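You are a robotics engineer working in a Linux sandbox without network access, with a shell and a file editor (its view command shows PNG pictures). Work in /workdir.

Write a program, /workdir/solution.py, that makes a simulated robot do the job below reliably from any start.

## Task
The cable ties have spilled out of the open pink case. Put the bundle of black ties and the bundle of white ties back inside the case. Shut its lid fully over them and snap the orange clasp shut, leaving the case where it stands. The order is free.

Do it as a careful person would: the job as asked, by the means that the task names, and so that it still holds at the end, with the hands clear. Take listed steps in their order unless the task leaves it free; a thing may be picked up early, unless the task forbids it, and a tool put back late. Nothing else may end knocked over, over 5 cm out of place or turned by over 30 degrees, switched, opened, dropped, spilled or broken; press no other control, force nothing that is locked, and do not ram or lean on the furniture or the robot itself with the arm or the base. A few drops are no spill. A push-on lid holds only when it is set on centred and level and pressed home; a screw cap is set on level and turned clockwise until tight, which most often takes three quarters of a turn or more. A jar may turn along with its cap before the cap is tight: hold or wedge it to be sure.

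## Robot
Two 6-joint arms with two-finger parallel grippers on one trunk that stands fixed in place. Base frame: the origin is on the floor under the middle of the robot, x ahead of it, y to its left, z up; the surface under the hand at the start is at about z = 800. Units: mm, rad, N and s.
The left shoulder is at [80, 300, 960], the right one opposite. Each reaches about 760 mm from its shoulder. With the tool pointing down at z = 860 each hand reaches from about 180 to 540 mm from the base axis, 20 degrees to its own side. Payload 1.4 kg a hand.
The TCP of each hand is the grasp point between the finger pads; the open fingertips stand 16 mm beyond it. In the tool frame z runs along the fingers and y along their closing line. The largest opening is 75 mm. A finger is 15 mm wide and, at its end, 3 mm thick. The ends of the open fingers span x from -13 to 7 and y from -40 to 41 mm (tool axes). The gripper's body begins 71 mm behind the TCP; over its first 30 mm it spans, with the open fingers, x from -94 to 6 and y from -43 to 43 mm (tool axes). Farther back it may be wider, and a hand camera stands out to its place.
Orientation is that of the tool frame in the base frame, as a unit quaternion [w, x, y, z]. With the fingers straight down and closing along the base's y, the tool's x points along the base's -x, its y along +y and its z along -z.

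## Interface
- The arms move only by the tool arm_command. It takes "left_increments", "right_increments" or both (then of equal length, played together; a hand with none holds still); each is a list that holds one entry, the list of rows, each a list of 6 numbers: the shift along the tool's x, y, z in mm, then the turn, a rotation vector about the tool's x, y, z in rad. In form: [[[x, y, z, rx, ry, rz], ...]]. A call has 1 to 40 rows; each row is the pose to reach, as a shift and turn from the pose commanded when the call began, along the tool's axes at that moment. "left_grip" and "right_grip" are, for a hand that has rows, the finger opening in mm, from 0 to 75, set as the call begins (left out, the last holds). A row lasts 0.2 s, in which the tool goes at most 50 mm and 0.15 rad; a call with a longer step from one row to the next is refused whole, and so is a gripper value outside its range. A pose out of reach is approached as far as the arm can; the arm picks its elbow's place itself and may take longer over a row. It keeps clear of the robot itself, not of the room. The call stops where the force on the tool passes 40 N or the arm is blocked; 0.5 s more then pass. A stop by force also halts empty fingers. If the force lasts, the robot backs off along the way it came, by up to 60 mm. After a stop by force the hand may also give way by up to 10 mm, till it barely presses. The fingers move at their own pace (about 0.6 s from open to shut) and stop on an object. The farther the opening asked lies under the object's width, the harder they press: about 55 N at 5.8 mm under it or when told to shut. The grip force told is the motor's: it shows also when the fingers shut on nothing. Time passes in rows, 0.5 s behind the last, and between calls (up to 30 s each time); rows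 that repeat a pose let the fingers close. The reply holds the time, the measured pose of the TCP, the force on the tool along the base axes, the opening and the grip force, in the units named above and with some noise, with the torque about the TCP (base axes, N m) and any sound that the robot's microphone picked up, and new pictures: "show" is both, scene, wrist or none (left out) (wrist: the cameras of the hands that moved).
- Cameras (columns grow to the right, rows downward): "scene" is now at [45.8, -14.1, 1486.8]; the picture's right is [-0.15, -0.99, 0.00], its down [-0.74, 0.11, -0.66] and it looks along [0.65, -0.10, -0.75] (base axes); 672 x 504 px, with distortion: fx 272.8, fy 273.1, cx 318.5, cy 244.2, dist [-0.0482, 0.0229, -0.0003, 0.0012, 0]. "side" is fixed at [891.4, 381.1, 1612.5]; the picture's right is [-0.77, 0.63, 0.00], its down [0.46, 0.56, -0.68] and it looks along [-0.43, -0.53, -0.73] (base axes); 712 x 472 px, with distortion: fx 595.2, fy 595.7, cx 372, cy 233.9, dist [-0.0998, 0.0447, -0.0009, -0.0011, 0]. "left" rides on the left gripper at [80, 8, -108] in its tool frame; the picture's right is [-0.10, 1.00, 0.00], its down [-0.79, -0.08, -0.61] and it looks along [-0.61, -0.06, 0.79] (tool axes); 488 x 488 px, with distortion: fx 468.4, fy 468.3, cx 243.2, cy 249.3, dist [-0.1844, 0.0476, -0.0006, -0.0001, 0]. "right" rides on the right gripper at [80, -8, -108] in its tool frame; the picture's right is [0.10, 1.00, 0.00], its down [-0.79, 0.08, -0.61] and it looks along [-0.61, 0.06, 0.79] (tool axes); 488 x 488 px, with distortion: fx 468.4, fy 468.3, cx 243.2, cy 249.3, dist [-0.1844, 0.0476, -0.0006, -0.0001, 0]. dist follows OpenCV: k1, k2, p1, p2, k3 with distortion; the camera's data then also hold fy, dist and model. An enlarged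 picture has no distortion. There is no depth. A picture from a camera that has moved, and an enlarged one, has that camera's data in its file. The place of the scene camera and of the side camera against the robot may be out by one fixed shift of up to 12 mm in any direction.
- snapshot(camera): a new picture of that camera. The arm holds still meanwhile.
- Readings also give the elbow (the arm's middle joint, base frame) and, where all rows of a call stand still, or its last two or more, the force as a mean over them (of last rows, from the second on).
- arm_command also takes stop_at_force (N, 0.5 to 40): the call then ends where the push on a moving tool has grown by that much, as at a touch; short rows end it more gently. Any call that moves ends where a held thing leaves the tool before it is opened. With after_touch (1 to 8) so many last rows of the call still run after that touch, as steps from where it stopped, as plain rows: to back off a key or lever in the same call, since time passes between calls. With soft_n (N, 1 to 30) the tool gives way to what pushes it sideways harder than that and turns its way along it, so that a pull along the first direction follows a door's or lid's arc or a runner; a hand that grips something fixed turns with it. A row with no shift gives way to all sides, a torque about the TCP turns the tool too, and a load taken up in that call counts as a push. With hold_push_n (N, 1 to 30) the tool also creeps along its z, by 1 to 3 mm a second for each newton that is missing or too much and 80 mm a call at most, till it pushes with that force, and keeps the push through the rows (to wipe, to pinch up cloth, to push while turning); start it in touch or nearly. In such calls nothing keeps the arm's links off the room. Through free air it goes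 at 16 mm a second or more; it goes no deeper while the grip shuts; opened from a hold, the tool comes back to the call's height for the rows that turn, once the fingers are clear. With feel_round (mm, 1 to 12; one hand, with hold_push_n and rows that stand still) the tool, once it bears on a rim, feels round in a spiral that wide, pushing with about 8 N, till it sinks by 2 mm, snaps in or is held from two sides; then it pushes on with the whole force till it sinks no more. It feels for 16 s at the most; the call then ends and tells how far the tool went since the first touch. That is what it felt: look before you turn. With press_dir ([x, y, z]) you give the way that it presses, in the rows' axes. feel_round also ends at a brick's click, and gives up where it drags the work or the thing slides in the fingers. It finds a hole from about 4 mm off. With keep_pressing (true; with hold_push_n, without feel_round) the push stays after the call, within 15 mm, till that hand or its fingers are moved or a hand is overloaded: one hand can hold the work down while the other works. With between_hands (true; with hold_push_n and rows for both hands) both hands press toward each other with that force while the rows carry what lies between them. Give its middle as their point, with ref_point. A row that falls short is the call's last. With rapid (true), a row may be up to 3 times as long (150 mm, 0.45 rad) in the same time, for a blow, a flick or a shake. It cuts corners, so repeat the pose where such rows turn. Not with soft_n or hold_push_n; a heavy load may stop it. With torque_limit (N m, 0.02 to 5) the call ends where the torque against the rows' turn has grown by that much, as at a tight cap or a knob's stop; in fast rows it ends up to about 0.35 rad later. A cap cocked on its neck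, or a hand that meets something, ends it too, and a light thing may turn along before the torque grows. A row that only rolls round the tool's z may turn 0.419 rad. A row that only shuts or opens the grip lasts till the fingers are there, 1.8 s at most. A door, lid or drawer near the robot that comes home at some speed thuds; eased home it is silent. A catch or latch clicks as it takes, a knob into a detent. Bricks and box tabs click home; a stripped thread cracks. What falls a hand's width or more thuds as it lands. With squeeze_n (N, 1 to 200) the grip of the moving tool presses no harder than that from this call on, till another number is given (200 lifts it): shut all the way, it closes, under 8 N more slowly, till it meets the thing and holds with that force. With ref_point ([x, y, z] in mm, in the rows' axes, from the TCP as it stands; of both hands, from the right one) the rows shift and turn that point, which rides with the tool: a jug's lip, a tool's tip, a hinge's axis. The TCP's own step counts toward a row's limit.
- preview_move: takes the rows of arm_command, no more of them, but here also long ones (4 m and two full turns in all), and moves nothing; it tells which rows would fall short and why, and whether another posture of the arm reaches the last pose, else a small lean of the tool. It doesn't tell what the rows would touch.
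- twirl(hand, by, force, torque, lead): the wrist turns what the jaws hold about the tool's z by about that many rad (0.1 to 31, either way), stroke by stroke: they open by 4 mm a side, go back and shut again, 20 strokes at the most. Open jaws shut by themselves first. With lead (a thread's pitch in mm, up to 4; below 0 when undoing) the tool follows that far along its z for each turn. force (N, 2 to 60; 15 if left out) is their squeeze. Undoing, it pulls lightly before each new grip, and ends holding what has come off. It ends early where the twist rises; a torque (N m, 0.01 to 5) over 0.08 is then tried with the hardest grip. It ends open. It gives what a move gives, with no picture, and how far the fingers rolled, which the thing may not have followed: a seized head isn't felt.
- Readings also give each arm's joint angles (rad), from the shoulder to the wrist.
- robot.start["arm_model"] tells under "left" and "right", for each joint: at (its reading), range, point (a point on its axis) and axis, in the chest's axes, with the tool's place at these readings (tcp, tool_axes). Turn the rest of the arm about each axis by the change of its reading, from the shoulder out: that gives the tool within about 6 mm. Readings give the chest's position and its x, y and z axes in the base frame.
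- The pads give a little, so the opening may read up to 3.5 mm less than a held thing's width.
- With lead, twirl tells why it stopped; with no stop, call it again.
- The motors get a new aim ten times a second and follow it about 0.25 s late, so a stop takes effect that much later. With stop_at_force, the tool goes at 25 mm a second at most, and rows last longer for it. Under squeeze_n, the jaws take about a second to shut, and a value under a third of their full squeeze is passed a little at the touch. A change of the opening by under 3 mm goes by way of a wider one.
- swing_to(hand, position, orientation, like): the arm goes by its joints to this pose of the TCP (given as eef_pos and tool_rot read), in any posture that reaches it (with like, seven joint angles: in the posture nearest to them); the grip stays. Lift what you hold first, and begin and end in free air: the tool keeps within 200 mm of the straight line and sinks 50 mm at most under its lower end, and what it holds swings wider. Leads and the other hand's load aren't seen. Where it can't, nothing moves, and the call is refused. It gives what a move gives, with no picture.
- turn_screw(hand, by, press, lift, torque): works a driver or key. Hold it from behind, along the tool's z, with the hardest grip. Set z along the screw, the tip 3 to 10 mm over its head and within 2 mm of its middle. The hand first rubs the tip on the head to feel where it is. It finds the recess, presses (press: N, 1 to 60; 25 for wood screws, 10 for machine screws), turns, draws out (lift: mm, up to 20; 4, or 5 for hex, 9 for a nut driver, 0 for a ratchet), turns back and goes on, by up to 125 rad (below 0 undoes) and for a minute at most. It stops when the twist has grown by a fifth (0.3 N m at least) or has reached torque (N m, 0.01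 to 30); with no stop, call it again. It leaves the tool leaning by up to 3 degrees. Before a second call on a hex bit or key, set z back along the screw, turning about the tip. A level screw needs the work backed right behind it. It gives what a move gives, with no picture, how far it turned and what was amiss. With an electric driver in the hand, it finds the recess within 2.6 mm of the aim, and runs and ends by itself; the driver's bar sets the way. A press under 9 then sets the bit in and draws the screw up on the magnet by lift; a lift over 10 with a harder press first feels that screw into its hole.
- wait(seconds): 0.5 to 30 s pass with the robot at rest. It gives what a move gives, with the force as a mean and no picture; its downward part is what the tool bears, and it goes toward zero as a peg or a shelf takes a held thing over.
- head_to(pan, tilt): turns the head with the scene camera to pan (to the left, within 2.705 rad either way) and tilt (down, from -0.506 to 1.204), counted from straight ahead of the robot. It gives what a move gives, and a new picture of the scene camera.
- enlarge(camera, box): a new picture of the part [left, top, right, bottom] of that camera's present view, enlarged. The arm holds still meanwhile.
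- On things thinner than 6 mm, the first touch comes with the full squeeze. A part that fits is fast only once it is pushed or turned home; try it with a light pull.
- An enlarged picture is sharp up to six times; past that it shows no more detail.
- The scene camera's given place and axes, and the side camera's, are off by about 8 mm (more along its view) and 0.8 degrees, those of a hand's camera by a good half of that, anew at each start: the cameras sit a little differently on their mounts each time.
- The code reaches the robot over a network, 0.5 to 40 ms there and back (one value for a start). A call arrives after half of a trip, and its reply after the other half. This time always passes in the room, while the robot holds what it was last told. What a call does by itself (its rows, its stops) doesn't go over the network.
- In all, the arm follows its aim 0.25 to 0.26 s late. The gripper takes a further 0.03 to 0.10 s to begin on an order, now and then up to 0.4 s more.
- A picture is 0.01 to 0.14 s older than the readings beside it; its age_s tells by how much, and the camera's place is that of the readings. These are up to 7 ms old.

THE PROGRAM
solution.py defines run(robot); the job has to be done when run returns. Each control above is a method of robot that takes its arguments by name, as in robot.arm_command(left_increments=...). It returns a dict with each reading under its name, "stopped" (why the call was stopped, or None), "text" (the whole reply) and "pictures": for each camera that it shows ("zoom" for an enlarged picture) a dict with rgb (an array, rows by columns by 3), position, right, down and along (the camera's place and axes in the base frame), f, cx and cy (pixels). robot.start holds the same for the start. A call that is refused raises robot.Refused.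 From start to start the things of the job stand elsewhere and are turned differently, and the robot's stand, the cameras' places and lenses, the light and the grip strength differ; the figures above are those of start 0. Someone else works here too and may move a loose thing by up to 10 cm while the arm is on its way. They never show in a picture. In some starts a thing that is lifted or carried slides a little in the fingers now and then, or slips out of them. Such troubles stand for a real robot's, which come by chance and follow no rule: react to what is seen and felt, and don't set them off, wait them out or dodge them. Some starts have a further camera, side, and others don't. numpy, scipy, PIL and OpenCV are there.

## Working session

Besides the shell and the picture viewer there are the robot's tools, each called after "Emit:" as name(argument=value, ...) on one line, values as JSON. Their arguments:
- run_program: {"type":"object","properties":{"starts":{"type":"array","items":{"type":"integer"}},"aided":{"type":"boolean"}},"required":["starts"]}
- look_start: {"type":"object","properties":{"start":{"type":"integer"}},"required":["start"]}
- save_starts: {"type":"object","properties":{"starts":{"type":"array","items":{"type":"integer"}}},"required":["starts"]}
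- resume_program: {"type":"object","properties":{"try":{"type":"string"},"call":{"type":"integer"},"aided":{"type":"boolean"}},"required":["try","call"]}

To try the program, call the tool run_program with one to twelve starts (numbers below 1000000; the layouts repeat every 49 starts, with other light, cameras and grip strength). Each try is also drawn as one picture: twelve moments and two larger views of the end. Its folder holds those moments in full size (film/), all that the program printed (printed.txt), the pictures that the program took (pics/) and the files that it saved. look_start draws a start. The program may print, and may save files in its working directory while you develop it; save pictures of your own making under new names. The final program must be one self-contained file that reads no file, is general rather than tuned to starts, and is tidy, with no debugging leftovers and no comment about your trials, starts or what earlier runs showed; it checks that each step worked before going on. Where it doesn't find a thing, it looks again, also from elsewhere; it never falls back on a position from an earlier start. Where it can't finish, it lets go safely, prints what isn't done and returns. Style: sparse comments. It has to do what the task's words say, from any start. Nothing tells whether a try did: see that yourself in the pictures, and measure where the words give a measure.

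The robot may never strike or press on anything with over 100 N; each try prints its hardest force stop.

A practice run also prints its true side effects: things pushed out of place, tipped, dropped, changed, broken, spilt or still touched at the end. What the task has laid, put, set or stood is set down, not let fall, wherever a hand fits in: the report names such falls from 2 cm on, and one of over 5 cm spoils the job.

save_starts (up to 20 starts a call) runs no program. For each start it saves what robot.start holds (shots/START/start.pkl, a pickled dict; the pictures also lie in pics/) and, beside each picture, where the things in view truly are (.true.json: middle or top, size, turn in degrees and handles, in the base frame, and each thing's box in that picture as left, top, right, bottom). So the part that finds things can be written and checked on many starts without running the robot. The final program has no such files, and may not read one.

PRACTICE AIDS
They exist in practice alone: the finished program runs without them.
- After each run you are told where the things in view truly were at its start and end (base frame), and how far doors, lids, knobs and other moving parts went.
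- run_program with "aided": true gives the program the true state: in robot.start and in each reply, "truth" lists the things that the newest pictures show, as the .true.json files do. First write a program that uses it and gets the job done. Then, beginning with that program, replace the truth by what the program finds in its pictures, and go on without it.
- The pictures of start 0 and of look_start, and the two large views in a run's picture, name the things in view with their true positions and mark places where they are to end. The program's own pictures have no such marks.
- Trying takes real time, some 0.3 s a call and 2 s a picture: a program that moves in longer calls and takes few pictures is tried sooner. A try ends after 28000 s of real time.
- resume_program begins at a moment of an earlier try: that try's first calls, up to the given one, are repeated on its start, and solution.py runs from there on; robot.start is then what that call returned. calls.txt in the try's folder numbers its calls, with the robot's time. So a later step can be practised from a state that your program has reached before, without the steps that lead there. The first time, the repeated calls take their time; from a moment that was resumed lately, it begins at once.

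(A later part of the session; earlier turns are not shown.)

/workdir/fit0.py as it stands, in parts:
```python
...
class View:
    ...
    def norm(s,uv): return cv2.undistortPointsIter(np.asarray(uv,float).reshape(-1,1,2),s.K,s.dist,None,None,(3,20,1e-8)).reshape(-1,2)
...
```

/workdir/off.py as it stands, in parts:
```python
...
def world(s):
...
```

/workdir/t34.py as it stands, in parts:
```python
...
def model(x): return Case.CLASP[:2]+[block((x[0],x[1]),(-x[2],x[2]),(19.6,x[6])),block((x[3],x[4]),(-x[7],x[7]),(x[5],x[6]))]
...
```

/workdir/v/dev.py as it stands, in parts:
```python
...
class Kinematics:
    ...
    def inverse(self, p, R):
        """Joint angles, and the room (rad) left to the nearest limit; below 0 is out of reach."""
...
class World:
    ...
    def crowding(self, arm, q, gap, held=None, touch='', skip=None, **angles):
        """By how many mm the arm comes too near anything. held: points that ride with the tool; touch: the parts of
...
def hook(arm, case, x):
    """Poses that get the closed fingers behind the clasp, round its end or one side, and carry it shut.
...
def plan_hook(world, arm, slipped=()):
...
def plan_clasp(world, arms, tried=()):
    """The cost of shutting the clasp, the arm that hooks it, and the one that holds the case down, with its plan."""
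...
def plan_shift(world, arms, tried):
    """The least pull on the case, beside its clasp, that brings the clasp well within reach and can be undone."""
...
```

```bash
cd /workdir && grep -l "room.*pkl" t*.py | tail -4; grep -l "plan_shift" t*.py; cat $(grep -l "plan_shift" t*.py | tail -1); for r in 042_start0 043_start23 043_start25 043_start33 043_start40 043_start43 043_start44 047_start72 047_start82 047_start84 047_start89 052_start1003 054_start1013; do echo "== $r"; grep -E "^#[0-9]+ (shift|slide|share|hook)" runs/$r/log.txt | cut -c1-110 | head -6; done
```

```text
t29.py
t74.py
task.py
import copy
import numpy as np
from plan import *
from arm import *

COLOURS = ('black', 'white')
PARKED = np.array([-0.6, -0.3, 1.7, 1.3, np.pi / 2, 0])
RIM = block((-70, 70), (-30, 30), (45,))
LID_SHUT, CLASP_SHUT = 0.07, 0.056
CUBE = block((-1, 1), (-1, 1), (-1, 1))


class Stuck(Exception):
    pass


def bundle_solid(b):
    return b.p + block((-75, 75), (-16, 16), (-6, 6)) @ b.R.T


class Job:
    def __init__(self, robot):
        self.robot = robot
        self.arms = [Arm(robot, 'right'), Arm(robot, 'left')]
        self.arms[0].mate, self.arms[1].mate = self.arms[::-1]
        self.world, self.sight = World(None, None), None
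        self.gains = white_balance(robot.start['pictures']['scene']['rgb'], TABLE_TINT)
        self.refuted, self.picked, self.doubted = [np.zeros(3)], [], set()

    def travel(self, arm, p, R, grip=None):
        for other in self.arms:
            if other is not arm and self.world.other is None:
                self.park(other)
        q, room = arm.model.inverse(p, R)
        arm.trim = np.zeros(6)
        return room > -0.1 and arm.follow(plan_way(self.world, arm, q, max(arm.gap, grip or 0)), grip=grip)

    def approach(self, arm, above, p, R, grip=None, check=None):
        """Comes to p by way of a pose in free air, and stops once on the way to take out the arm's miss."""
        if not self.travel(arm, above, R, grip) or check and not check():
            return False
        for spot, pace, tries in ((p + 12 * unit(above - p), 12, 3), (p, 4, 1)):
            if not arm.line(spot, R, pace=pace) or not arm.settle(tries):
                return False
        return True

    def park(self, arm):
        """While the room is not known yet, the hand rises before it swings aside."""
        if np.abs(arm.aim - PARKED).max() > 0.01:
            raised = np.r_[arm.aim[0], PARKED[1:]]
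            arm.follow(plan_way(self.world, arm, PARKED, arm.gap) if self.world.room else [raised, PARKED])

    def cheapest(self, plan, *args):
        """The arm whose plan costs least; one that has not been used yet has to be clearly better."""
        best = None
        for arm in sorted(self.arms, key=lambda a: -a.looks):
            if best is None or best[2] > 9:
                x, cost = plan(self.world, arm, *args)
                if best is None or cost + 4 < best[2]:
                    best = arm, x, cost
        log(plan.__name__, best[0].side, best[1] if plan is not plan_look else '', round(best[2], 1))
        return best

    def choose(self, plan, *args):
        """Like cheapest, but planned with an arm that has been calibrated."""
        while (best := self.cheapest(plan, *args))[0].looks < 2:
            self.calibrate(best[0])
        return best

    def survey(self):
        """With both arms out of the way, finds the case, the bundles and the obstacles in the head camera."""
        for arm in self.arms:
            self.park(arm)
        for pan in (-0.05, 0.3, -0.4):
            wide = View(self.robot.head_to(pan=pan, tilt=0.95)['pictures']['scene'], self.gains)
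            corners = wide.pixels(block((230, 860), (-340, 330), (TABLE,)) @ turn(2, pan + 0.05).T)
            box = np.r_[np.maximum(corners.min(0), 0), np.minimum(corners.max(0), wide.size - 1)].astype(int)
            raw = View(self.robot.enlarge(camera='scene', box=box.tolist())['pictures']['zoom'], self.gains)
            known = self.sight is not None and pan == -0.05
            fit = self.find_case(raw.moved(*self.sight) if known else raw, (0, 0) if known else (0.012, 9))
            if fit:
                break
        else:
            raise Stuck('the case was not found')
        sight = fit.view.R @ raw.R.T, fit.view.p - raw.p
        self.sight = self.sight or sight
        world, view, wide = self.world, fit.view, wide.moved(*sight)
        world.case = fit.case

        def allowed(spots):
            unchecked = np.linalg.norm(spots[..., None, :] - self.refuted, axis=-1).min(-1) > 40
            return (spots[..., 0] > 230) & unchecked & ~fit.case.covers(spots)

        for colour in COLOURS:
            b = find_bundle(view, fit.case, colour, np.array([540.0, 0.0]), 330, allowed)
            log('survey', colour, b.p, round(b.score, 2))
            world.bundles.pop(colour, None)
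            if b.score > (0.65 if colour in world.packed else 0.55):
                world.note(colour, b)
        wide.hide(world.case.pink() + world.case.orange() + [bundle_solid(b) for b in world.bundles.values()], 7)
        world.room = Room(wide)

    def find_case(self, view, camera):
        last = self.world.case
        if last:
            fit = Fit(view, last, camera, (20, 0.1, 0.15, 0.3), (15, 5, 1.2))
            if fit.good and fit.share > 0.75:
                return fit
        lids = [Case.LID_OPEN] + ([0.0, 0.9] if last else [])
        fits = [Fit(view, guess, camera, (30, 0.3, 0.2, 0.3), (15, 5, 1.2)) for guess in guess_cases(view, lids)[:3]]
        return max((f for f in fits if f.good), key=lambda f: f.length * f.share, default=None)

    def picture(self, arm):
        """The hand camera's view as read, and as the arm's model places it with the hand's own parts left out."""
        arm.rest()
        raw = View(self.robot.snapshot(camera=arm.side)['pictures'][arm.side], arm.gains)
        arm.learn_mount(raw)
        view = arm.placed(raw, arm.errors)
        balls, radii = arm_balls(arm, arm.q, arm.gap, arm.held)
        solids = np.split((balls[:FINGERS, None] + CUBE * radii[:FINGERS, None, None] * 0.6).reshape(-1, 3), 2)
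        if arm.held is not None:
            solids.append((balls[-len(arm.held):, None] + 8 * CUBE).reshape(-1, 3))
        view.hide(solids, 5)
        raw.hidden = view.hidden
        return raw, view

    def look_at_case(self, arm, points, hint=None, distance=270, slack=8):
        """Finds the case anew with the hand's camera, which also calibrates that arm. Gives the fit, or None."""
        pose, _ = plan_look(self.world, arm, self.world.case.world(points), hint, distance, 0 if arm.looks else 25)
        if not self.travel(arm, *pose, grip=OPEN if arm.held is None else None):
            return None
        raw, view = self.picture(arm)
        views = view, view.aligned(self.world.case.pink())
        fit = max((Fit(v, self.world.case, (0.06, 15), (0, 0, 0.1, 0.3)) for v in views), key=lambda f: f.length * f.share)
        case = arm.learn_case(raw, fit, slack) if fit.good else None
        log('look case', fit.length, round(fit.share, 2), case and (case.p - self.world.case.p).round(1), np.degrees([fit.case.lid, fit.case.clasp]).round(1), 'gaze', view.R[2, 2].round(2))
        if case is None:
            return None
        self.world.case, fit.view = case, arm.placed(raw, arm.errors)
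        return fit

    def case_in_place(self, arm, tolerance):
        view = self.picture(arm)[1]
        inside = view.covered(self.world.case.pink())
        wrong = (view.blue & inside | view.pink & ~inside)[~view.hidden].sum()
        log('in place', (wrong / (view.blue | view.pink)[~view.hidden].sum()).round(3))
        return wrong < tolerance * (view.blue | view.pink)[~view.hidden].sum()

    def calibrate(self, arm):
        for roll in (0, 0.9, -0.9, 0.4):
            if arm.looks < 2:
                hint = aimed(arm, self.world.case.p, 0.4, 0, roll)
                if not self.look_at_case(arm, RIM, hint, 310, 1.5):
                    self.survey()
        if arm.looks < 2:
            raise Stuck('the hand camera does not find the case')

    def look_for(self, arm, colour, points, hint=None, distance=250):
        """A weak match may be partly hidden, and gets a second look aimed right at it."""
        for _ in range(2):
            pose, _ = plan_look(self.world, arm, points, hint, distance)
            if not self.travel(arm, *pose, grip=OPEN):
                break
            b = find_bundle(self.picture(arm)[1], self.world.case, colour, points.mean(0), 120)
            log('look for', colour, (b.p - points.mean(0)).round(1), round(b.score, 2))
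            if b.score > 0.55:
                return b
            if b.score < 0.3:
                break
            points, hint, distance = b.points(), None, 250
        return None

    def confirm(self, arm, colour, hint):
        """Looks at the bundle from near by; True if it lies about where it was thought to."""
        old = self.world.bundles[colour]
        new = self.look_for(arm, colour, old.points(), hint)
        if new is None:
            self.refuted.append(self.world.bundles.pop(colour).p)
            return False
        if new.R[:, 0] @ old.R[:, 0] < 0:
            new = Bundle(new.p, new.yaw + np.pi, -new.pitch)
        self.world.note(colour, new)
        return colour in self.world.bundles and np.linalg.norm(new.p - old.p) < 25 and apart(new.R, old.R) < 0.2

    def look_inside(self):
        """Notes which bundles lie in the case, or partly in it."""
        world, points, seen = self.world, block((-65, 0, 65), (-35, 35), (12,)), []
        for _ in range(2):
            arm = self.choose(plan_look, world.case.world(points), None, 290)[0]
            fit = self.look_at_case(arm, points, None, 290)
            if fit:
                for colour in COLOURS:
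                    b = find_bundle(fit.view, world.case, colour, world.case.p, 100, world.case.covers)
                    log('inside', colour, world.case.local(b.p).round(1), round(np.degrees(wrap(2 * (b.yaw - world.case.yaw))) / 2), round(b.score, 2), SPY[0].bundle(colour))
                    if b.score > 0.42:
                        world.note(colour, b)
                        seen.append(world.case.local(b.p))
                # One bundle may hide the other.
                world.packed = {c: b for c, b in world.packed.items() if any(np.linalg.norm(b.p - p) < 35 for p in seen)}
                return
            self.survey()

    def seek(self, colour):
        world = self.world
        self.survey()
        if not world.knows(colour):
            self.look_inside()
        around = world.case.world([(0, 150, 6), (0, -130, 6), (190, 0, 6), (-170, 0, 6)])
        for spot in [*self.picked[-1:], *around, *self.refuted[1:], *block((620, 400), (0, 200, -150), (TABLE + 6,))]:
            if world.knows(colour):
                return
            points = spot + block((-40, 40), (-40, 40), (0,))
            arm, _, cost = self.cheapest(plan_look, points, None, 320)
            if cost < 60:
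                self.calibrate(arm)
                found = self.look_for(arm, colour, points, None, 320)
                if found:
                    world.note(colour, found)
        if not world.knows(colour):
            raise Stuck(f'the {colour} bundle was not found')

    def bundle_in_place(self, arm, colour, old):
        """A last look from just over the bundle. The view may be a poor one, so it does not object twice running."""
        new = find_bundle(self.picture(arm)[1], self.world.case, colour, old.p, 90)
        log('bundle in place', colour, ((new.p - old.p) @ old.R).round(), round(new.score, 2), (arm.pose()[1] @ GAZE)[2].round(2), SPY[0].bundle(colour))
        there = colour in self.doubted or new.score > 0.4 and np.linalg.norm(new.p - old.p) < 25
        self.doubted = set() if there else {colour}
        return there

    def pick(self, arm, colour, x):
        """Grips the bundle and lifts it. Gives its middle and axes in the tool."""
        bundle = self.world.bundles.pop(colour)
        p, R, middle, axes = grasp(bundle, x)
        self.picked.append(p + R @ middle)
        above = p + 60 * backward(R)
        if self.approach(arm, above, p, R, PICK_GAP, lambda: self.bundle_in_place(arm, colour, bundle)):
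            # Leaning fingers rise off the table as they close, so the hand sinks with them.
            arm.line(p - (1.5 + 16 * abs(x[2])) * UP, R, pace=3, grip=DROP_GAP)
            arm.grip(0)
            log('gripped', arm.gap, (arm.pose()[0] - p).round(1))
            if 7 < arm.gap < 34:
                arm.held, arm.source = middle + BUNDLE_POINTS @ axes.T, (above, p, R)
            else:
                arm.grip(DROP_GAP)
        if not arm.line(above, R, pace=20):
            arm.lift()
        return middle, axes

    def release(self, arm):
        p, R = arm.pose(arm.aim)
        arm.held = None
        arm.grip(max(DROP_GAP, arm.gap + 12))
        arm.follow(arm.model.inverse(np.array([p - 14 * R[:, 2], p - 14 * R[:, 2] + 50 * UP]), R)[0], pace=15)

    def put_back(self, arm):
        if arm.holds():
            self.approach(arm, *arm.source)
            self.release(arm)

    def move(self, arm, colour, x):
        x = plan_move(self.world, arm, colour, x)[0]
        self.pick(arm, colour, x)
        p, R = grasp(moved_to(x), x)[:2]
        arm.source = p + 60 * backward(R), p, R
        self.put_back(arm)

    def draw(self, arm, colour, x):
        p, R = drag(arm, self.world.bundles[colour], plan_drag(self.world, arm, colour, x)[0])[:2]
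        if self.travel(arm, p[0], R, grip=0) and arm.line(p[1], R, pace=10):
            arm.settle()
            arm.follow(arm.model.inverse(p[2:], R)[0], pace=8)
        arm.lift(50 * backward(R))

    def bring_nearer(self, colour, now):
        """Sets or drags the bundle to a place from which it is clearly easier to carry. False if there is none."""
        arm, x, cost = self.choose(plan_move, colour)
        R, goal, action = grasp(self.world.bundles[colour], x)[1], moved_to(x), self.move
        if cost > 12 and (pull := self.choose(plan_drag, colour))[2] < cost:
            arm, x, cost = pull
            _, R, middles, yaws, _ = drag(arm, self.world.bundles[colour], x)
            goal, action = Bundle(middles[-1], yaws[-1]), self.draw
        after = copy.copy(self.world)
        after.bundles = {**after.bundles, colour: goal}
        later = min(plan_carry(after, a, colour)[1] for a in self.arms)
        log('after', action.__name__, goal.p, later)
        if cost > 60 or later > 0.7 * now - 4:
            return False
        if self.confirm(arm, colour, R):
            action(arm, colour, x)
            self.survey()
        return True

    def carry(self, arm, colour, x):
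        world = self.world
        middle, axes = self.pick(arm, colour, x)
        for tolerance in (0.15, 0.22, 0.3):
            if arm.holds() and not self.look_at_case(arm, RIM, lay(world.case, middle, axes, x[6:])[1]):
                self.survey()
            if arm.holds():
                y, cost = search(LAYS, lambda y: lay_cost(world, arm, colour, middle, axes, y), 600, 10, x[6:])
                log('lay', y, cost, SPY[0].in_hand(arm, colour, middle, axes))
                p, R = lay(world.case, middle, axes, y)
                there = cost < 40 and self.approach(arm, p + 55 * UP, p, R, check=lambda: self.case_in_place(arm, tolerance))
                if there and arm.holds():
                    log('release', arm.gap, (arm.pose()[0] - p).round(1), SPY[0].in_hand(arm, colour, middle, axes))
                    self.release(arm)
                    return self.look_inside()
                arm.lift()
        self.put_back(arm)

    def stow(self, colour):
        world = self.world
        for _ in range(10):
            if not world.knows(colour):
                self.seek(colour)
            if colour in world.packed:
                return
            arm, x, cost = self.choose(plan_carry, colour)
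            if cost > 21 and self.bring_nearer(colour, cost):
                continue
            if cost > 55:
                raise Stuck(f'the {colour} bundle is out of reach')
            if self.confirm(arm, colour, grasp(world.bundles[colour], x)[1]):
                x, exact = plan_carry(world, arm, colour, x)
                log('exact', x, round(exact, 1))
                if exact < max(cost, 19) + 3:
                    self.carry(arm, colour, x)
        raise Stuck(f'the {colour} bundle is not in the case')

    def stow_all(self):
        for _ in range(3):
            for colour in COLOURS:
                self.stow(colour)
            self.survey()
            if len(self.world.packed) == len(COLOURS):
                return
        raise Stuck('the bundles do not stay in the case')

    def shut_lid(self):
        world = self.world
        for _ in range(4):
            arm, x, _ = self.choose(plan_lid)
            p, R, _ = lid_sweep(arm, world.case, x)
            if self.travel(arm, p[0], R[0], grip=0):
                q = arm.model.inverse(p, R)[0]
                if arm.follow(q[1:2], pace=15) and arm.follow(q[2:-1], pace=7) and arm.follow(q[-1:], pace=3):
                    arm.line(p[-1] - 4 * UP, pace=2)
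                    world.case.lid = 0.0
                arm.lift()
            self.survey()
            log('lid', np.degrees(world.case.lid), SPY[0].state())
            if world.case.lid < LID_SHUT:
                return
        raise Stuck('the lid is not shut')

    def press_on_lid(self, arm, y):
        p, R = hold(arm, self.world.case, y)
        return (self.approach(arm, p[0], p[1] + 3 * UP, R, 0)
                and any(arm.press(depth) and np.linalg.norm(arm.miss()) > 15 for depth in (23, 8)))

    def slide(self, goal):
        world = self.world
        for _ in range(3):
            shift = goal - world.case.p
            log('slide', shift.round(1), SPY[0].state())
            if abs(shift @ world.case.R[:, 0]) < 9:
                break
            arm, x, cost = self.choose(plan_shove, shift)
            if cost > 45:
                break
            p, R, gained, _ = shove(arm, world.case, shift, x)
            if self.approach(arm, p[0], p[1], R, 0) and arm.follow(arm.model.inverse(p[2:], R)[0], pace=5):
                world.case = world.case.changed([*gained[:2], 0, 0, 0])
            arm.lift(40 * backward(R))
            self.survey()

    def clasp_shut(self, arm, hint, limit):
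        """Looks at the clasp from near by, and from other sides if it is hidden."""
        case = self.world.case
        end = case.local(case.on_clasp(CLASP_END))
        points = np.r_[block((50,), (-35, 35), (50,)), block((104,), (-14, 14), (52,)), [end]]
        for roll, distance in ((0, 220), (0.8, 280), (-0.8, 280)):
            fit = self.look_at_case(arm, points, turn(2, roll) @ hint, distance)
            log('clasp', fit and np.degrees(fit.cov[10, 10] ** 0.5).round(2), np.degrees(self.world.case.clasp), SPY[0].state())
            if fit and fit.cov[10, 10] < 0.1 ** 2:
                return fit.case.clasp < limit
        return False

    def draw_clasp(self, worker, holder):
        """Strokes the clasp up, pressing harder after a stroke that slipped off. True once it is seen shut."""
        world = self.world
        R = hook(worker, world.case, plan_hook(world, worker)[0])[1]
        place, before, side, slipped = world.case.p, np.inf, 0, []
        for _ in range(7):
            # A clasp that is only just shut gets one more stroke to seat it.
            if self.clasp_shut(worker, R[0], CLASP_SHUT * (1 if before < CLASP_SHUT else 0.7)):
                return True
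            if world.case.clasp > max(0.5 * before, CLASP_SHUT):
                slipped.append(side)
            sliding = np.linalg.norm(world.case.p - place) > 20 and world.case.clasp > 0.3
            if len(slipped) > 3 or sliding or holder and np.linalg.norm(holder.miss()) < 5:
                break
            x, cost = plan_hook(world, worker, slipped)
            before, side = world.case.clasp, x[4]
            p, R, _, over = hook(worker, world.case, x)
            p[2:-1] -= min(7 * len(slipped), 11, 40 * before) * world.case.R[:, 0]
            log('hook', x, round(cost), over)
            if self.approach(worker, p[0], p[1], R[0], 0):
                worker.trim = np.zeros(6)
                if worker.follow(worker.model.inverse(p[2:], R)[0], pace=3):
                    world.case.clasp = 0.0
            worker.lift(40 * backward(R[0]))
        return False

    def work_clasp(self, tried):
        """One hand holds the case down while the other draws the clasp up."""
        world = self.world
        while True:
            cost, worker, holder, y = plan_clasp(world, self.arms, tried)
            log('share', round(cost), worker.side, y)
            new = [arm for arm in (worker, holder) if arm and arm.looks < 2]
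            if not new:
                break
            for arm in new:
                self.calibrate(arm)
        tried.append(worker)
        if holder:
            if not self.press_on_lid(holder, y):
                holder.lift()
                return False
            world.other = swept(holder, holder.q, 0)
        shut = self.draw_clasp(worker, holder)
        self.park(worker)
        world.other = None
        if holder:
            holder.lift()
        return shut

    def shut_clasp(self):
        """Where no arm reaches round the clasp, the case is drawn nearer for it and put back afterwards."""
        world, tried, leeway, limit = self.world, [], 20, CLASP_SHUT
        home = world.case.p
        for _ in range(4):
            shift = plan_shift(world, self.arms, tried)
            if shift.any():
                tried, leeway = [], 0
                self.slide(world.case.p + shift)
            # The head camera's coarser view gets more slack once a hand camera has seen the clasp shut.
            limit += CLASP_SHUT * self.work_clasp(tried)
            self.survey()
            log('clasp in survey', np.degrees(world.case.clasp), SPY[0].state())
            if world.case.clasp < limit:
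                break
        if np.linalg.norm(world.case.p - home) > leeway:
            self.slide(home)
        if world.case.clasp > limit or world.case.lid > LID_SHUT:
            raise Stuck('the clasp is not shut over the lid')

    def let_go(self):
        for arm in self.arms:
            self.put_back(arm)
            if np.abs(arm.aim - PARKED).max() > 0.01:
                arm.lift()


def main(robot):
    job = Job(robot)
    steps = {'finding the things': job.survey, 'putting the bundles in': job.stow_all,
             'shutting the lid': job.shut_lid, 'shutting the clasp': job.shut_clasp}
    try:
        for name in list(steps):
            steps[name]()
            del steps[name]
    except (Stuck, robot.Refused, np.linalg.LinAlgError, cv2.error) as reason:
        print(f'Stopped: {reason}. Not done: {", ".join(steps)}.')
        job.let_go()
== 042_start0
#74 slide [-16.3  41.9   0. ] case d[-1. -1.  0.] dyaw 1.0 tilt 0 lid -0.0 clasp 70.0
#83 slide [10.1 14.9  0. ] case d[-27.  26.   0.] dyaw 0.0 tilt 0 lid -0.0 clasp 70.0
#83 share 22 right [-37.07   0.05   0.78   0.01  -1.64]
#89 share 29 right [-38.77   0.08   0.75  -0.01   1.9 ]
#97 hook [12.    0.68 -0.29  0.05  0.28  9.37] 18 1.9677169407842579
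#107 hook [12.    0.72 -0.15 -0.02  0.14 10.  ] 2 0.7440171843408793
== 043_start23
#75 slide [-75.5  39.    0. ] case d[ 1. -6.  0.] dyaw 2.0 tilt 0 lid -0.0 clasp 70.0
#86 slide [-14.6  11.    0. ] case d[-60.  22.   0.] dyaw 1.0 tilt 0 lid -0.0 clasp 70.0
#98 slide [-1.   5.6  0. ] case d[-74.  28.   0.] dyaw 0.0 tilt 0 lid -0.0 clasp 70.0
#98 share 18 right [-66.13  -0.42   0.68   0.03  -1.19]
#104 share 33 right [-33.24   0.09   0.85  -0.01  -1.66]
#112 hook [12.    0.58 -0.06  1.82 -0.1   8.32] 26 2.0314028008078977
== 043_start25
#91 slide [-60.9 -22.8   0. ] case d[ 0. -1.  0.] dyaw 1.0 tilt 0 lid -0.0 clasp 70.0
#101 slide [-14.2  -9.8   0. ] case d[-47. -14.   0.] dyaw 1.0 tilt 0 lid -0.0 clasp 70.0
#111 slide [ 2.4 -5.8  0. ] case d[-64. -18.   0.] dyaw 1.0 tilt 0 lid -0.0 clasp 70.0
#111 share 18 right [-47.14   0.38   0.95   0.01  -1.38]
#122 hook [12.    0.56 -0.11  1.72  0.08  8.39] 31 2.069031783851023
#131 hook [12.    0.73  0.01 -0.23  0.44 10.91] 1 0.7953179769235516
== 043_start33
#106 slide [-71.2  46.4   0. ] case d[1. 1. 0.] dyaw 2.0 tilt 0 lid -0.0 clasp 70.0
#115 slide [-10.3  12.    0. ] case d[-60.  36.   0.] dyaw 2.0 tilt 0 lid -0.0 clasp 70.0
#125 slide [0.3 6.2 0. ] case d[-71.  42.   0.] dyaw 1.0 tilt 0 lid -0.0 clasp 70.0
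#125 share 18 right [-60.4   -0.2    0.59  -0.01  -1.54]
#131 share 30 right [-58.45   1.14   0.47  -0.    -1.65]
#143 hook [12.    0.57 -0.08  1.9  -0.16  7.11] 17 1.969866073915858
== 043_start40
#104 slide [-84.1 -12.6   0. ] case d[0. 0. 0.] dyaw 0.0 tilt 0 lid -0.0 clasp 70.0
#114 slide [-16.6  -1.2   0. ] case d[-67. -12.   0.] dyaw 0.0 tilt 0 lid -0.0 clasp 70.0
#123 slide [-15.6  -1.    0. ] case d[-68. -12.   0.] dyaw 0.0 tilt 0 lid -0.0 clasp 70.0
#133 share 17 left [-29.78   0.36   0.02   0.02   0.45]
#142 hook [ 6.98  1.1   0.03 -1.7  -0.79 11.  ] 16 0.7329716147230934
#151 hook [ 8.58  1.1  -0.03 -1.87 -0.63 11.  ] 12 0.6250739335637081
== 043_start43
#96 slide [-44.    9.4   0. ] case d[ 0. -2.  0.] dyaw 0.0 tilt 0 lid -0.0 clasp 70.0
#107 slide [ 2.5 11.7  0. ] case d[-46.  -4.   0.] dyaw 0.0 tilt 0 lid -0.0 clasp 70.0
#107 share 25 right [-45.27  16.55   1.2   -0.08  -1.55]
#116 hook [ 9.53  0.52 -0.31  1.64 -0.12  7.05] 29 2.0005215395930236
#128 hook [11.51  0.75 -0.02 -0.13 -0.   10.57] 2 0.7599851929052504
#149 slide [50.5  3.5  0. ] case d[-50.  -5.   0.] dyaw 0.0 tilt 0 lid -0.0 clasp 0.1
== 043_start44
#95 slide [-54.5  35.4   0. ] case d[ 0. -1.  0.] dyaw 1.0 tilt 0 lid -0.0 clasp 70.0
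#106 slide [-10.2   8.    0. ] case d[-45.  26.   0.] dyaw -1.0 tilt 0 lid -0.0 clasp 70.0
#117 slide [0.5 3.1 0. ] case d[-55.  31.   0.] dyaw -2.0 tilt 0 lid -0.0 clasp 70.0
#117 share 15 right [-67.9   -0.49   0.64   0.    -1.18]
#125 hook [12.    0.5  -0.25  1.9   0.07  9.73] 13 1.9553861944849718
#135 hook [12.    0.71 -0.03 -0.11 -0.45 10.69] 2 0.7365543312574399
== 047_start72
#74 slide [-73.7  42.3   0. ] case d[ 0. -1.  0.] dyaw 0.0 tilt 0 lid -0.0 clasp 70.0
#86 slide [-10.6  11.    0. ] case d[-63.  31.   0.] dyaw 0.0 tilt 0 lid -0.0 clasp 70.0
#96 slide [-1.1  7.3  0. ] case d[-72.  34.   0.] dyaw -2.0 tilt 0 lid -0.0 clasp 70.0
#96 share 18 right [-72.8   -0.11   0.6    0.03  -1.28]
#102 share 30 right [-63.54  -0.21   0.67   0.01  -1.43]
#110 hook [12.    0.59 -0.08  1.83 -0.12  7.02] 22 2.005509857554533
== 047_start82
#76 slide [-70.3  47.8   0. ] case d[ 0. -3.  0.] dyaw 1.0 tilt 0 lid -0.0 clasp 70.0
#85 slide [-9.8 13.1  0. ] case d[-61.  32.   0.] dyaw 0.0 tilt 0 lid -0.0 clasp 70.0
#96 slide [-2.3  8.1  0. ] case d[-69.  37.   0.] dyaw 0.0 tilt 0 lid -0.0 clasp 70.0
#96 share 18 right [-32.68  -0.13   0.79  -0.     1.9 ]
#102 share 29 right [-45.7    0.67   0.61   0.01  -1.65]
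#109 hook [12.    0.57 -0.1   1.9  -0.37  7.  ] 29 2.040485342625628
== 047_start84
#93 share 28 right [-31.28  -0.05   0.58   0.    -0.69]
#99 share 28 right [-31.46   0.28   0.63   0.    -0.47]
#109 hook [ 4.23  0.99 -0.3  -0.38  0.78  8.39] 25 1.3363931643781648
#118 hook [ 5.75  0.99 -0.3  -0.38  0.63  7.27] 27 1.3380889058471217
#130 hook [ 4.99  1.06 -0.25 -0.56  1.14  7.  ] 40 1.2651423962429704
#140 hook [ 3.07  1.01 -0.3  -0.44  1.11  7.  ] 55 1.333301459103577
== 047_start89
#90 slide [-64.2 -10.4   0. ] case d[0. 0. 0.] dyaw 0.0 tilt 0 lid -0.0 clasp 70.0
#99 slide [-16.6   0.3   0. ] case d[-47. -10.   0.] dyaw 1.0 tilt 0 lid -0.0 clasp 70.0
#111 slide [-1.1  6.   0. ] case d[-63. -16.   0.] dyaw 1.0 tilt 0 lid -0.0 clasp 70.0
#111 share 20 left [-39.57  -0.7    0.06   0.1    0.14]
#120 hook [ 3.24  1.1   0.09 -1.79 -0.87 11.  ] 22 0.7411056321378531
#131 hook [ 4.53  1.1   0.14 -1.51 -1.14 11.  ] 20 0.7864006100952766
== 052_start1003
#72 slide [-73.2  43.2   0. ] case d[-1. -1.  0.] dyaw 0.0 tilt 0 lid -0.0 clasp 70.0
#81 slide [-11.   12.9   0. ] case d[-63.  29.   0.] dyaw 0.0 tilt 0 lid -0.0 clasp 70.0
#91 slide [2.8 6.4 0. ] case d[-77.  36.   0.] dyaw -2.0 tilt 0 lid -0.0 clasp 70.0
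#91 share 16 right [-33.73   0.02   0.98  -0.    -1.22]
#97 share 30 right [-47.96   0.27   0.68   0.02  -1.55]
#107 hook [12.    0.55 -0.21  1.84 -0.43  9.12] 13 1.9665516556203475
== 054_start1013
#95 slide [-69.9  48.4   0. ] case d[ 1. -3.  0.] dyaw 1.0 tilt 0 lid -0.0 clasp 70.0
#106 slide [-11.1  10.2   0. ] case d[-58.  36.   0.] dyaw -1.0 tilt 0 lid -0.0 clasp 70.0
#114 slide [-1.2  3.7  0. ] case d[-68.  42.   0.] dyaw -3.0 tilt 0 lid -0.0 clasp 70.0
#114 share 17 right [-38.52  -0.19   0.67  -0.01  -1.63]
#120 share 23 right [-33.03   0.24   0.54  -0.02   1.9 ]
#131 hook [12.    0.54 -0.2   1.9   0.19  7.84] 15 1.9413764491929135
```

```bash
cd /workdir && head -c 1300 t74.py
```

```text
from off import *
for s in eval(sys.argv[1]):
    w,arms=world(s); w.bundles={}; w.case.lid=0; t=time.time()
    for k in range(1):
        sh=plan_shift(w,arms,[])
        w.case=w.case.changed([*sh[:2],0,0,0]); w.other=None
        c,worker,holder,y=plan_clasp(w,arms)
        w2=w.beside(holder,*hold(holder,w.case,y)) if holder else w
        x,c2=plan_hook(w2,worker); p,R,_,over=hook(worker,w.case,x)
        print(s,sh.round(),'total %.0f'%c,worker.side,y,x,'cost %.0f over %.2f'%(c2,over),'%.0fs'%(time.time()-t),flush=True)
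        if not sh.any(): break
```

```bash
cd /workdir && cat off.py | head -30; cat > t117.py <<'E'
from off import *
for s in eval(sys.argv[1]):
    try: w,arms=world(s)
    except Exception as e: print(s,'skip'); continue
    w.bundles={}; w.case.lid=0
    c,worker,holder,y=plan_clasp(w,arms)
    if c<24: continue
    sh=plan_shift(w,arms,[])
    txt=''
    for a in arms:
        x,c2=plan_hook(w,a); p,R,ang,over=hook(a,w.case,x)
        q,room=a.model.inverse(p,R); some=[1,3,5,8]
        crowd=w.crowding(a,q[some],0,touch='clasp',clasp=ang[some,None]).max()
        txt+=' | %s %.0f over %.2f reach %.0f crowd %.0f tilt %.2f side %.0f'%(a.side[0],c2,over,-200*room.min(),crowd,x[1],x[4])
    print(s,w.case.p[:2].round(),'%.0f'%np.degrees(w.case.yaw),'inplace %.0f'%c,worker.side[0],'held' if holder else 'alone','shift %.0f'%np.linalg.norm(sh),txt,flush=True)
E
(timeout 570 python3 t117.py "range(0,49,2)" > v/a.txt 2>&1 & timeout 570 python3 t117.py "range(1,49,2)" > v/b.txt 2>&1; wait); cat v/a.txt v/b.txt | sort -n
```

```text
import t15,t17,pickle,os,time,sys
from plan import *
from t17 import LT,truth,Fake
from arm import Arm
np.set_printoptions(suppress=True,precision=2,linewidth=200)
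def first(s): 
    c=[t['centre'] for f in __import__('glob').glob(f'shots/{s}/pics/*.true.json') for t in __import__('json').load(open(f))['things'] if t['name']=='wound stator']
    c=np.array(c); y=c[:,1].max(); row=c[c[:,1]>y-20]; k=row[:,2].argmin()
    pen=LT[s].get('green pen')
    y=min((-329,-379,-429),key=lambda v:abs(v-y))
    x=(row[:,0]-(row[:,2]-824)*44/37).min()
    return x,(-329 if s in(15,31) else y)
def world(s):
    st=pickle.load(open(f'shots/{s}/start.pkl','rb')); arms=[Arm(Fake(st),h) for h in('right','left')]
    case,B=truth(s); f=f'v/room{s}.pkl'
    if not os.path.exists(f):
        ref=Room(t17.setup(13)[1]); room=Room(t15.setup(s,LT[s])[1]); x,y=first(s)
        H=ref.height.copy(); H[:,65:]=0
        H=np.roll(H,(round((x-420)/7),round((y+329)/7)),(0,1)); H[:,100:]=0
        k=65+round((y+329)/7); H[:,k:]=room.height[:,k:]; room.height=H
        room.build(7*cv2.distanceTransform((H>12).astype(np.uint8),cv2.DIST_L2,5)); room.field=room.field.astype(np.float32)
        pickle.dump(room,open(f,'wb'))
    w=World(pickle.load(open(f,'rb')),case); w.bundles=B
    return w,arms
ALL=[s for s in LT if s<49 or s==67]
if __name__=='__main__':
    for s in eval(sys.argv[1]):
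        w,arms=world(s); out='%2d'%s
        for colour in w.bundles:
            t=time.time()
0 [ 621. -216.] -49 inplace 65 r held shift 45  | r 61 over 2.18 reach -1 crowd 3 tilt 0.79 side 0 | l 1197 over 1.81 reach 273 crowd 31 tilt 1.10 side 1
18 skip
23 [ 645. -211.] -10 inplace 86 r held shift 65  | r 81 over 1.70 reach -0 crowd 8 tilt 0.76 side 1 | l 1071 over 1.33 reach 251 crowd 5 tilt 1.10 side -1
25 [ 620. -163.] -1 inplace 70 r held shift 65  | r 65 over 1.64 reach -0 crowd 7 tilt 0.70 side 1 | l 702 over 1.25 reach 142 crowd 16 tilt 1.10 side -1
33 [ 650. -166.] -15 inplace 101 r held shift 85  | r 98 over 1.39 reach -58 crowd 23 tilt 1.08 side 1 | l 994 over 1.38 reach 227 crowd 24 tilt 1.10 side -1
40 [ 625. -212.] 29 inplace 73 r alone shift 65  | r 35 over 1.01 reach -0 crowd 10 tilt 1.02 side -1 | l 578 over 0.87 reach 109 crowd 7 tilt 1.10 side -1
42 [ 702. -129.] -103 inplace 27 r held shift 0  | r 23 over 1.76 reach -0 crowd 3 tilt 0.66 side 0 | l 654 over 0.89 reach 130 crowd 7 tilt 1.10 side 1
43 [ 598. -207.] 7 inplace 48 r held shift 45  | r 42 over 2.11 reach 0 crowd 1 tilt 0.71 side 0 | l 666 over 1.11 reach 132 crowd 8 tilt 1.10 side -1
44 [ 623. -175.] -13 inplace 72 r held shift 65  | r 66 over 2.21 reach -0 crowd 3 tilt 0.76 side 0 | l 864 over 1.36 reach 189 crowd 24 tilt 1.10 side -1
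```

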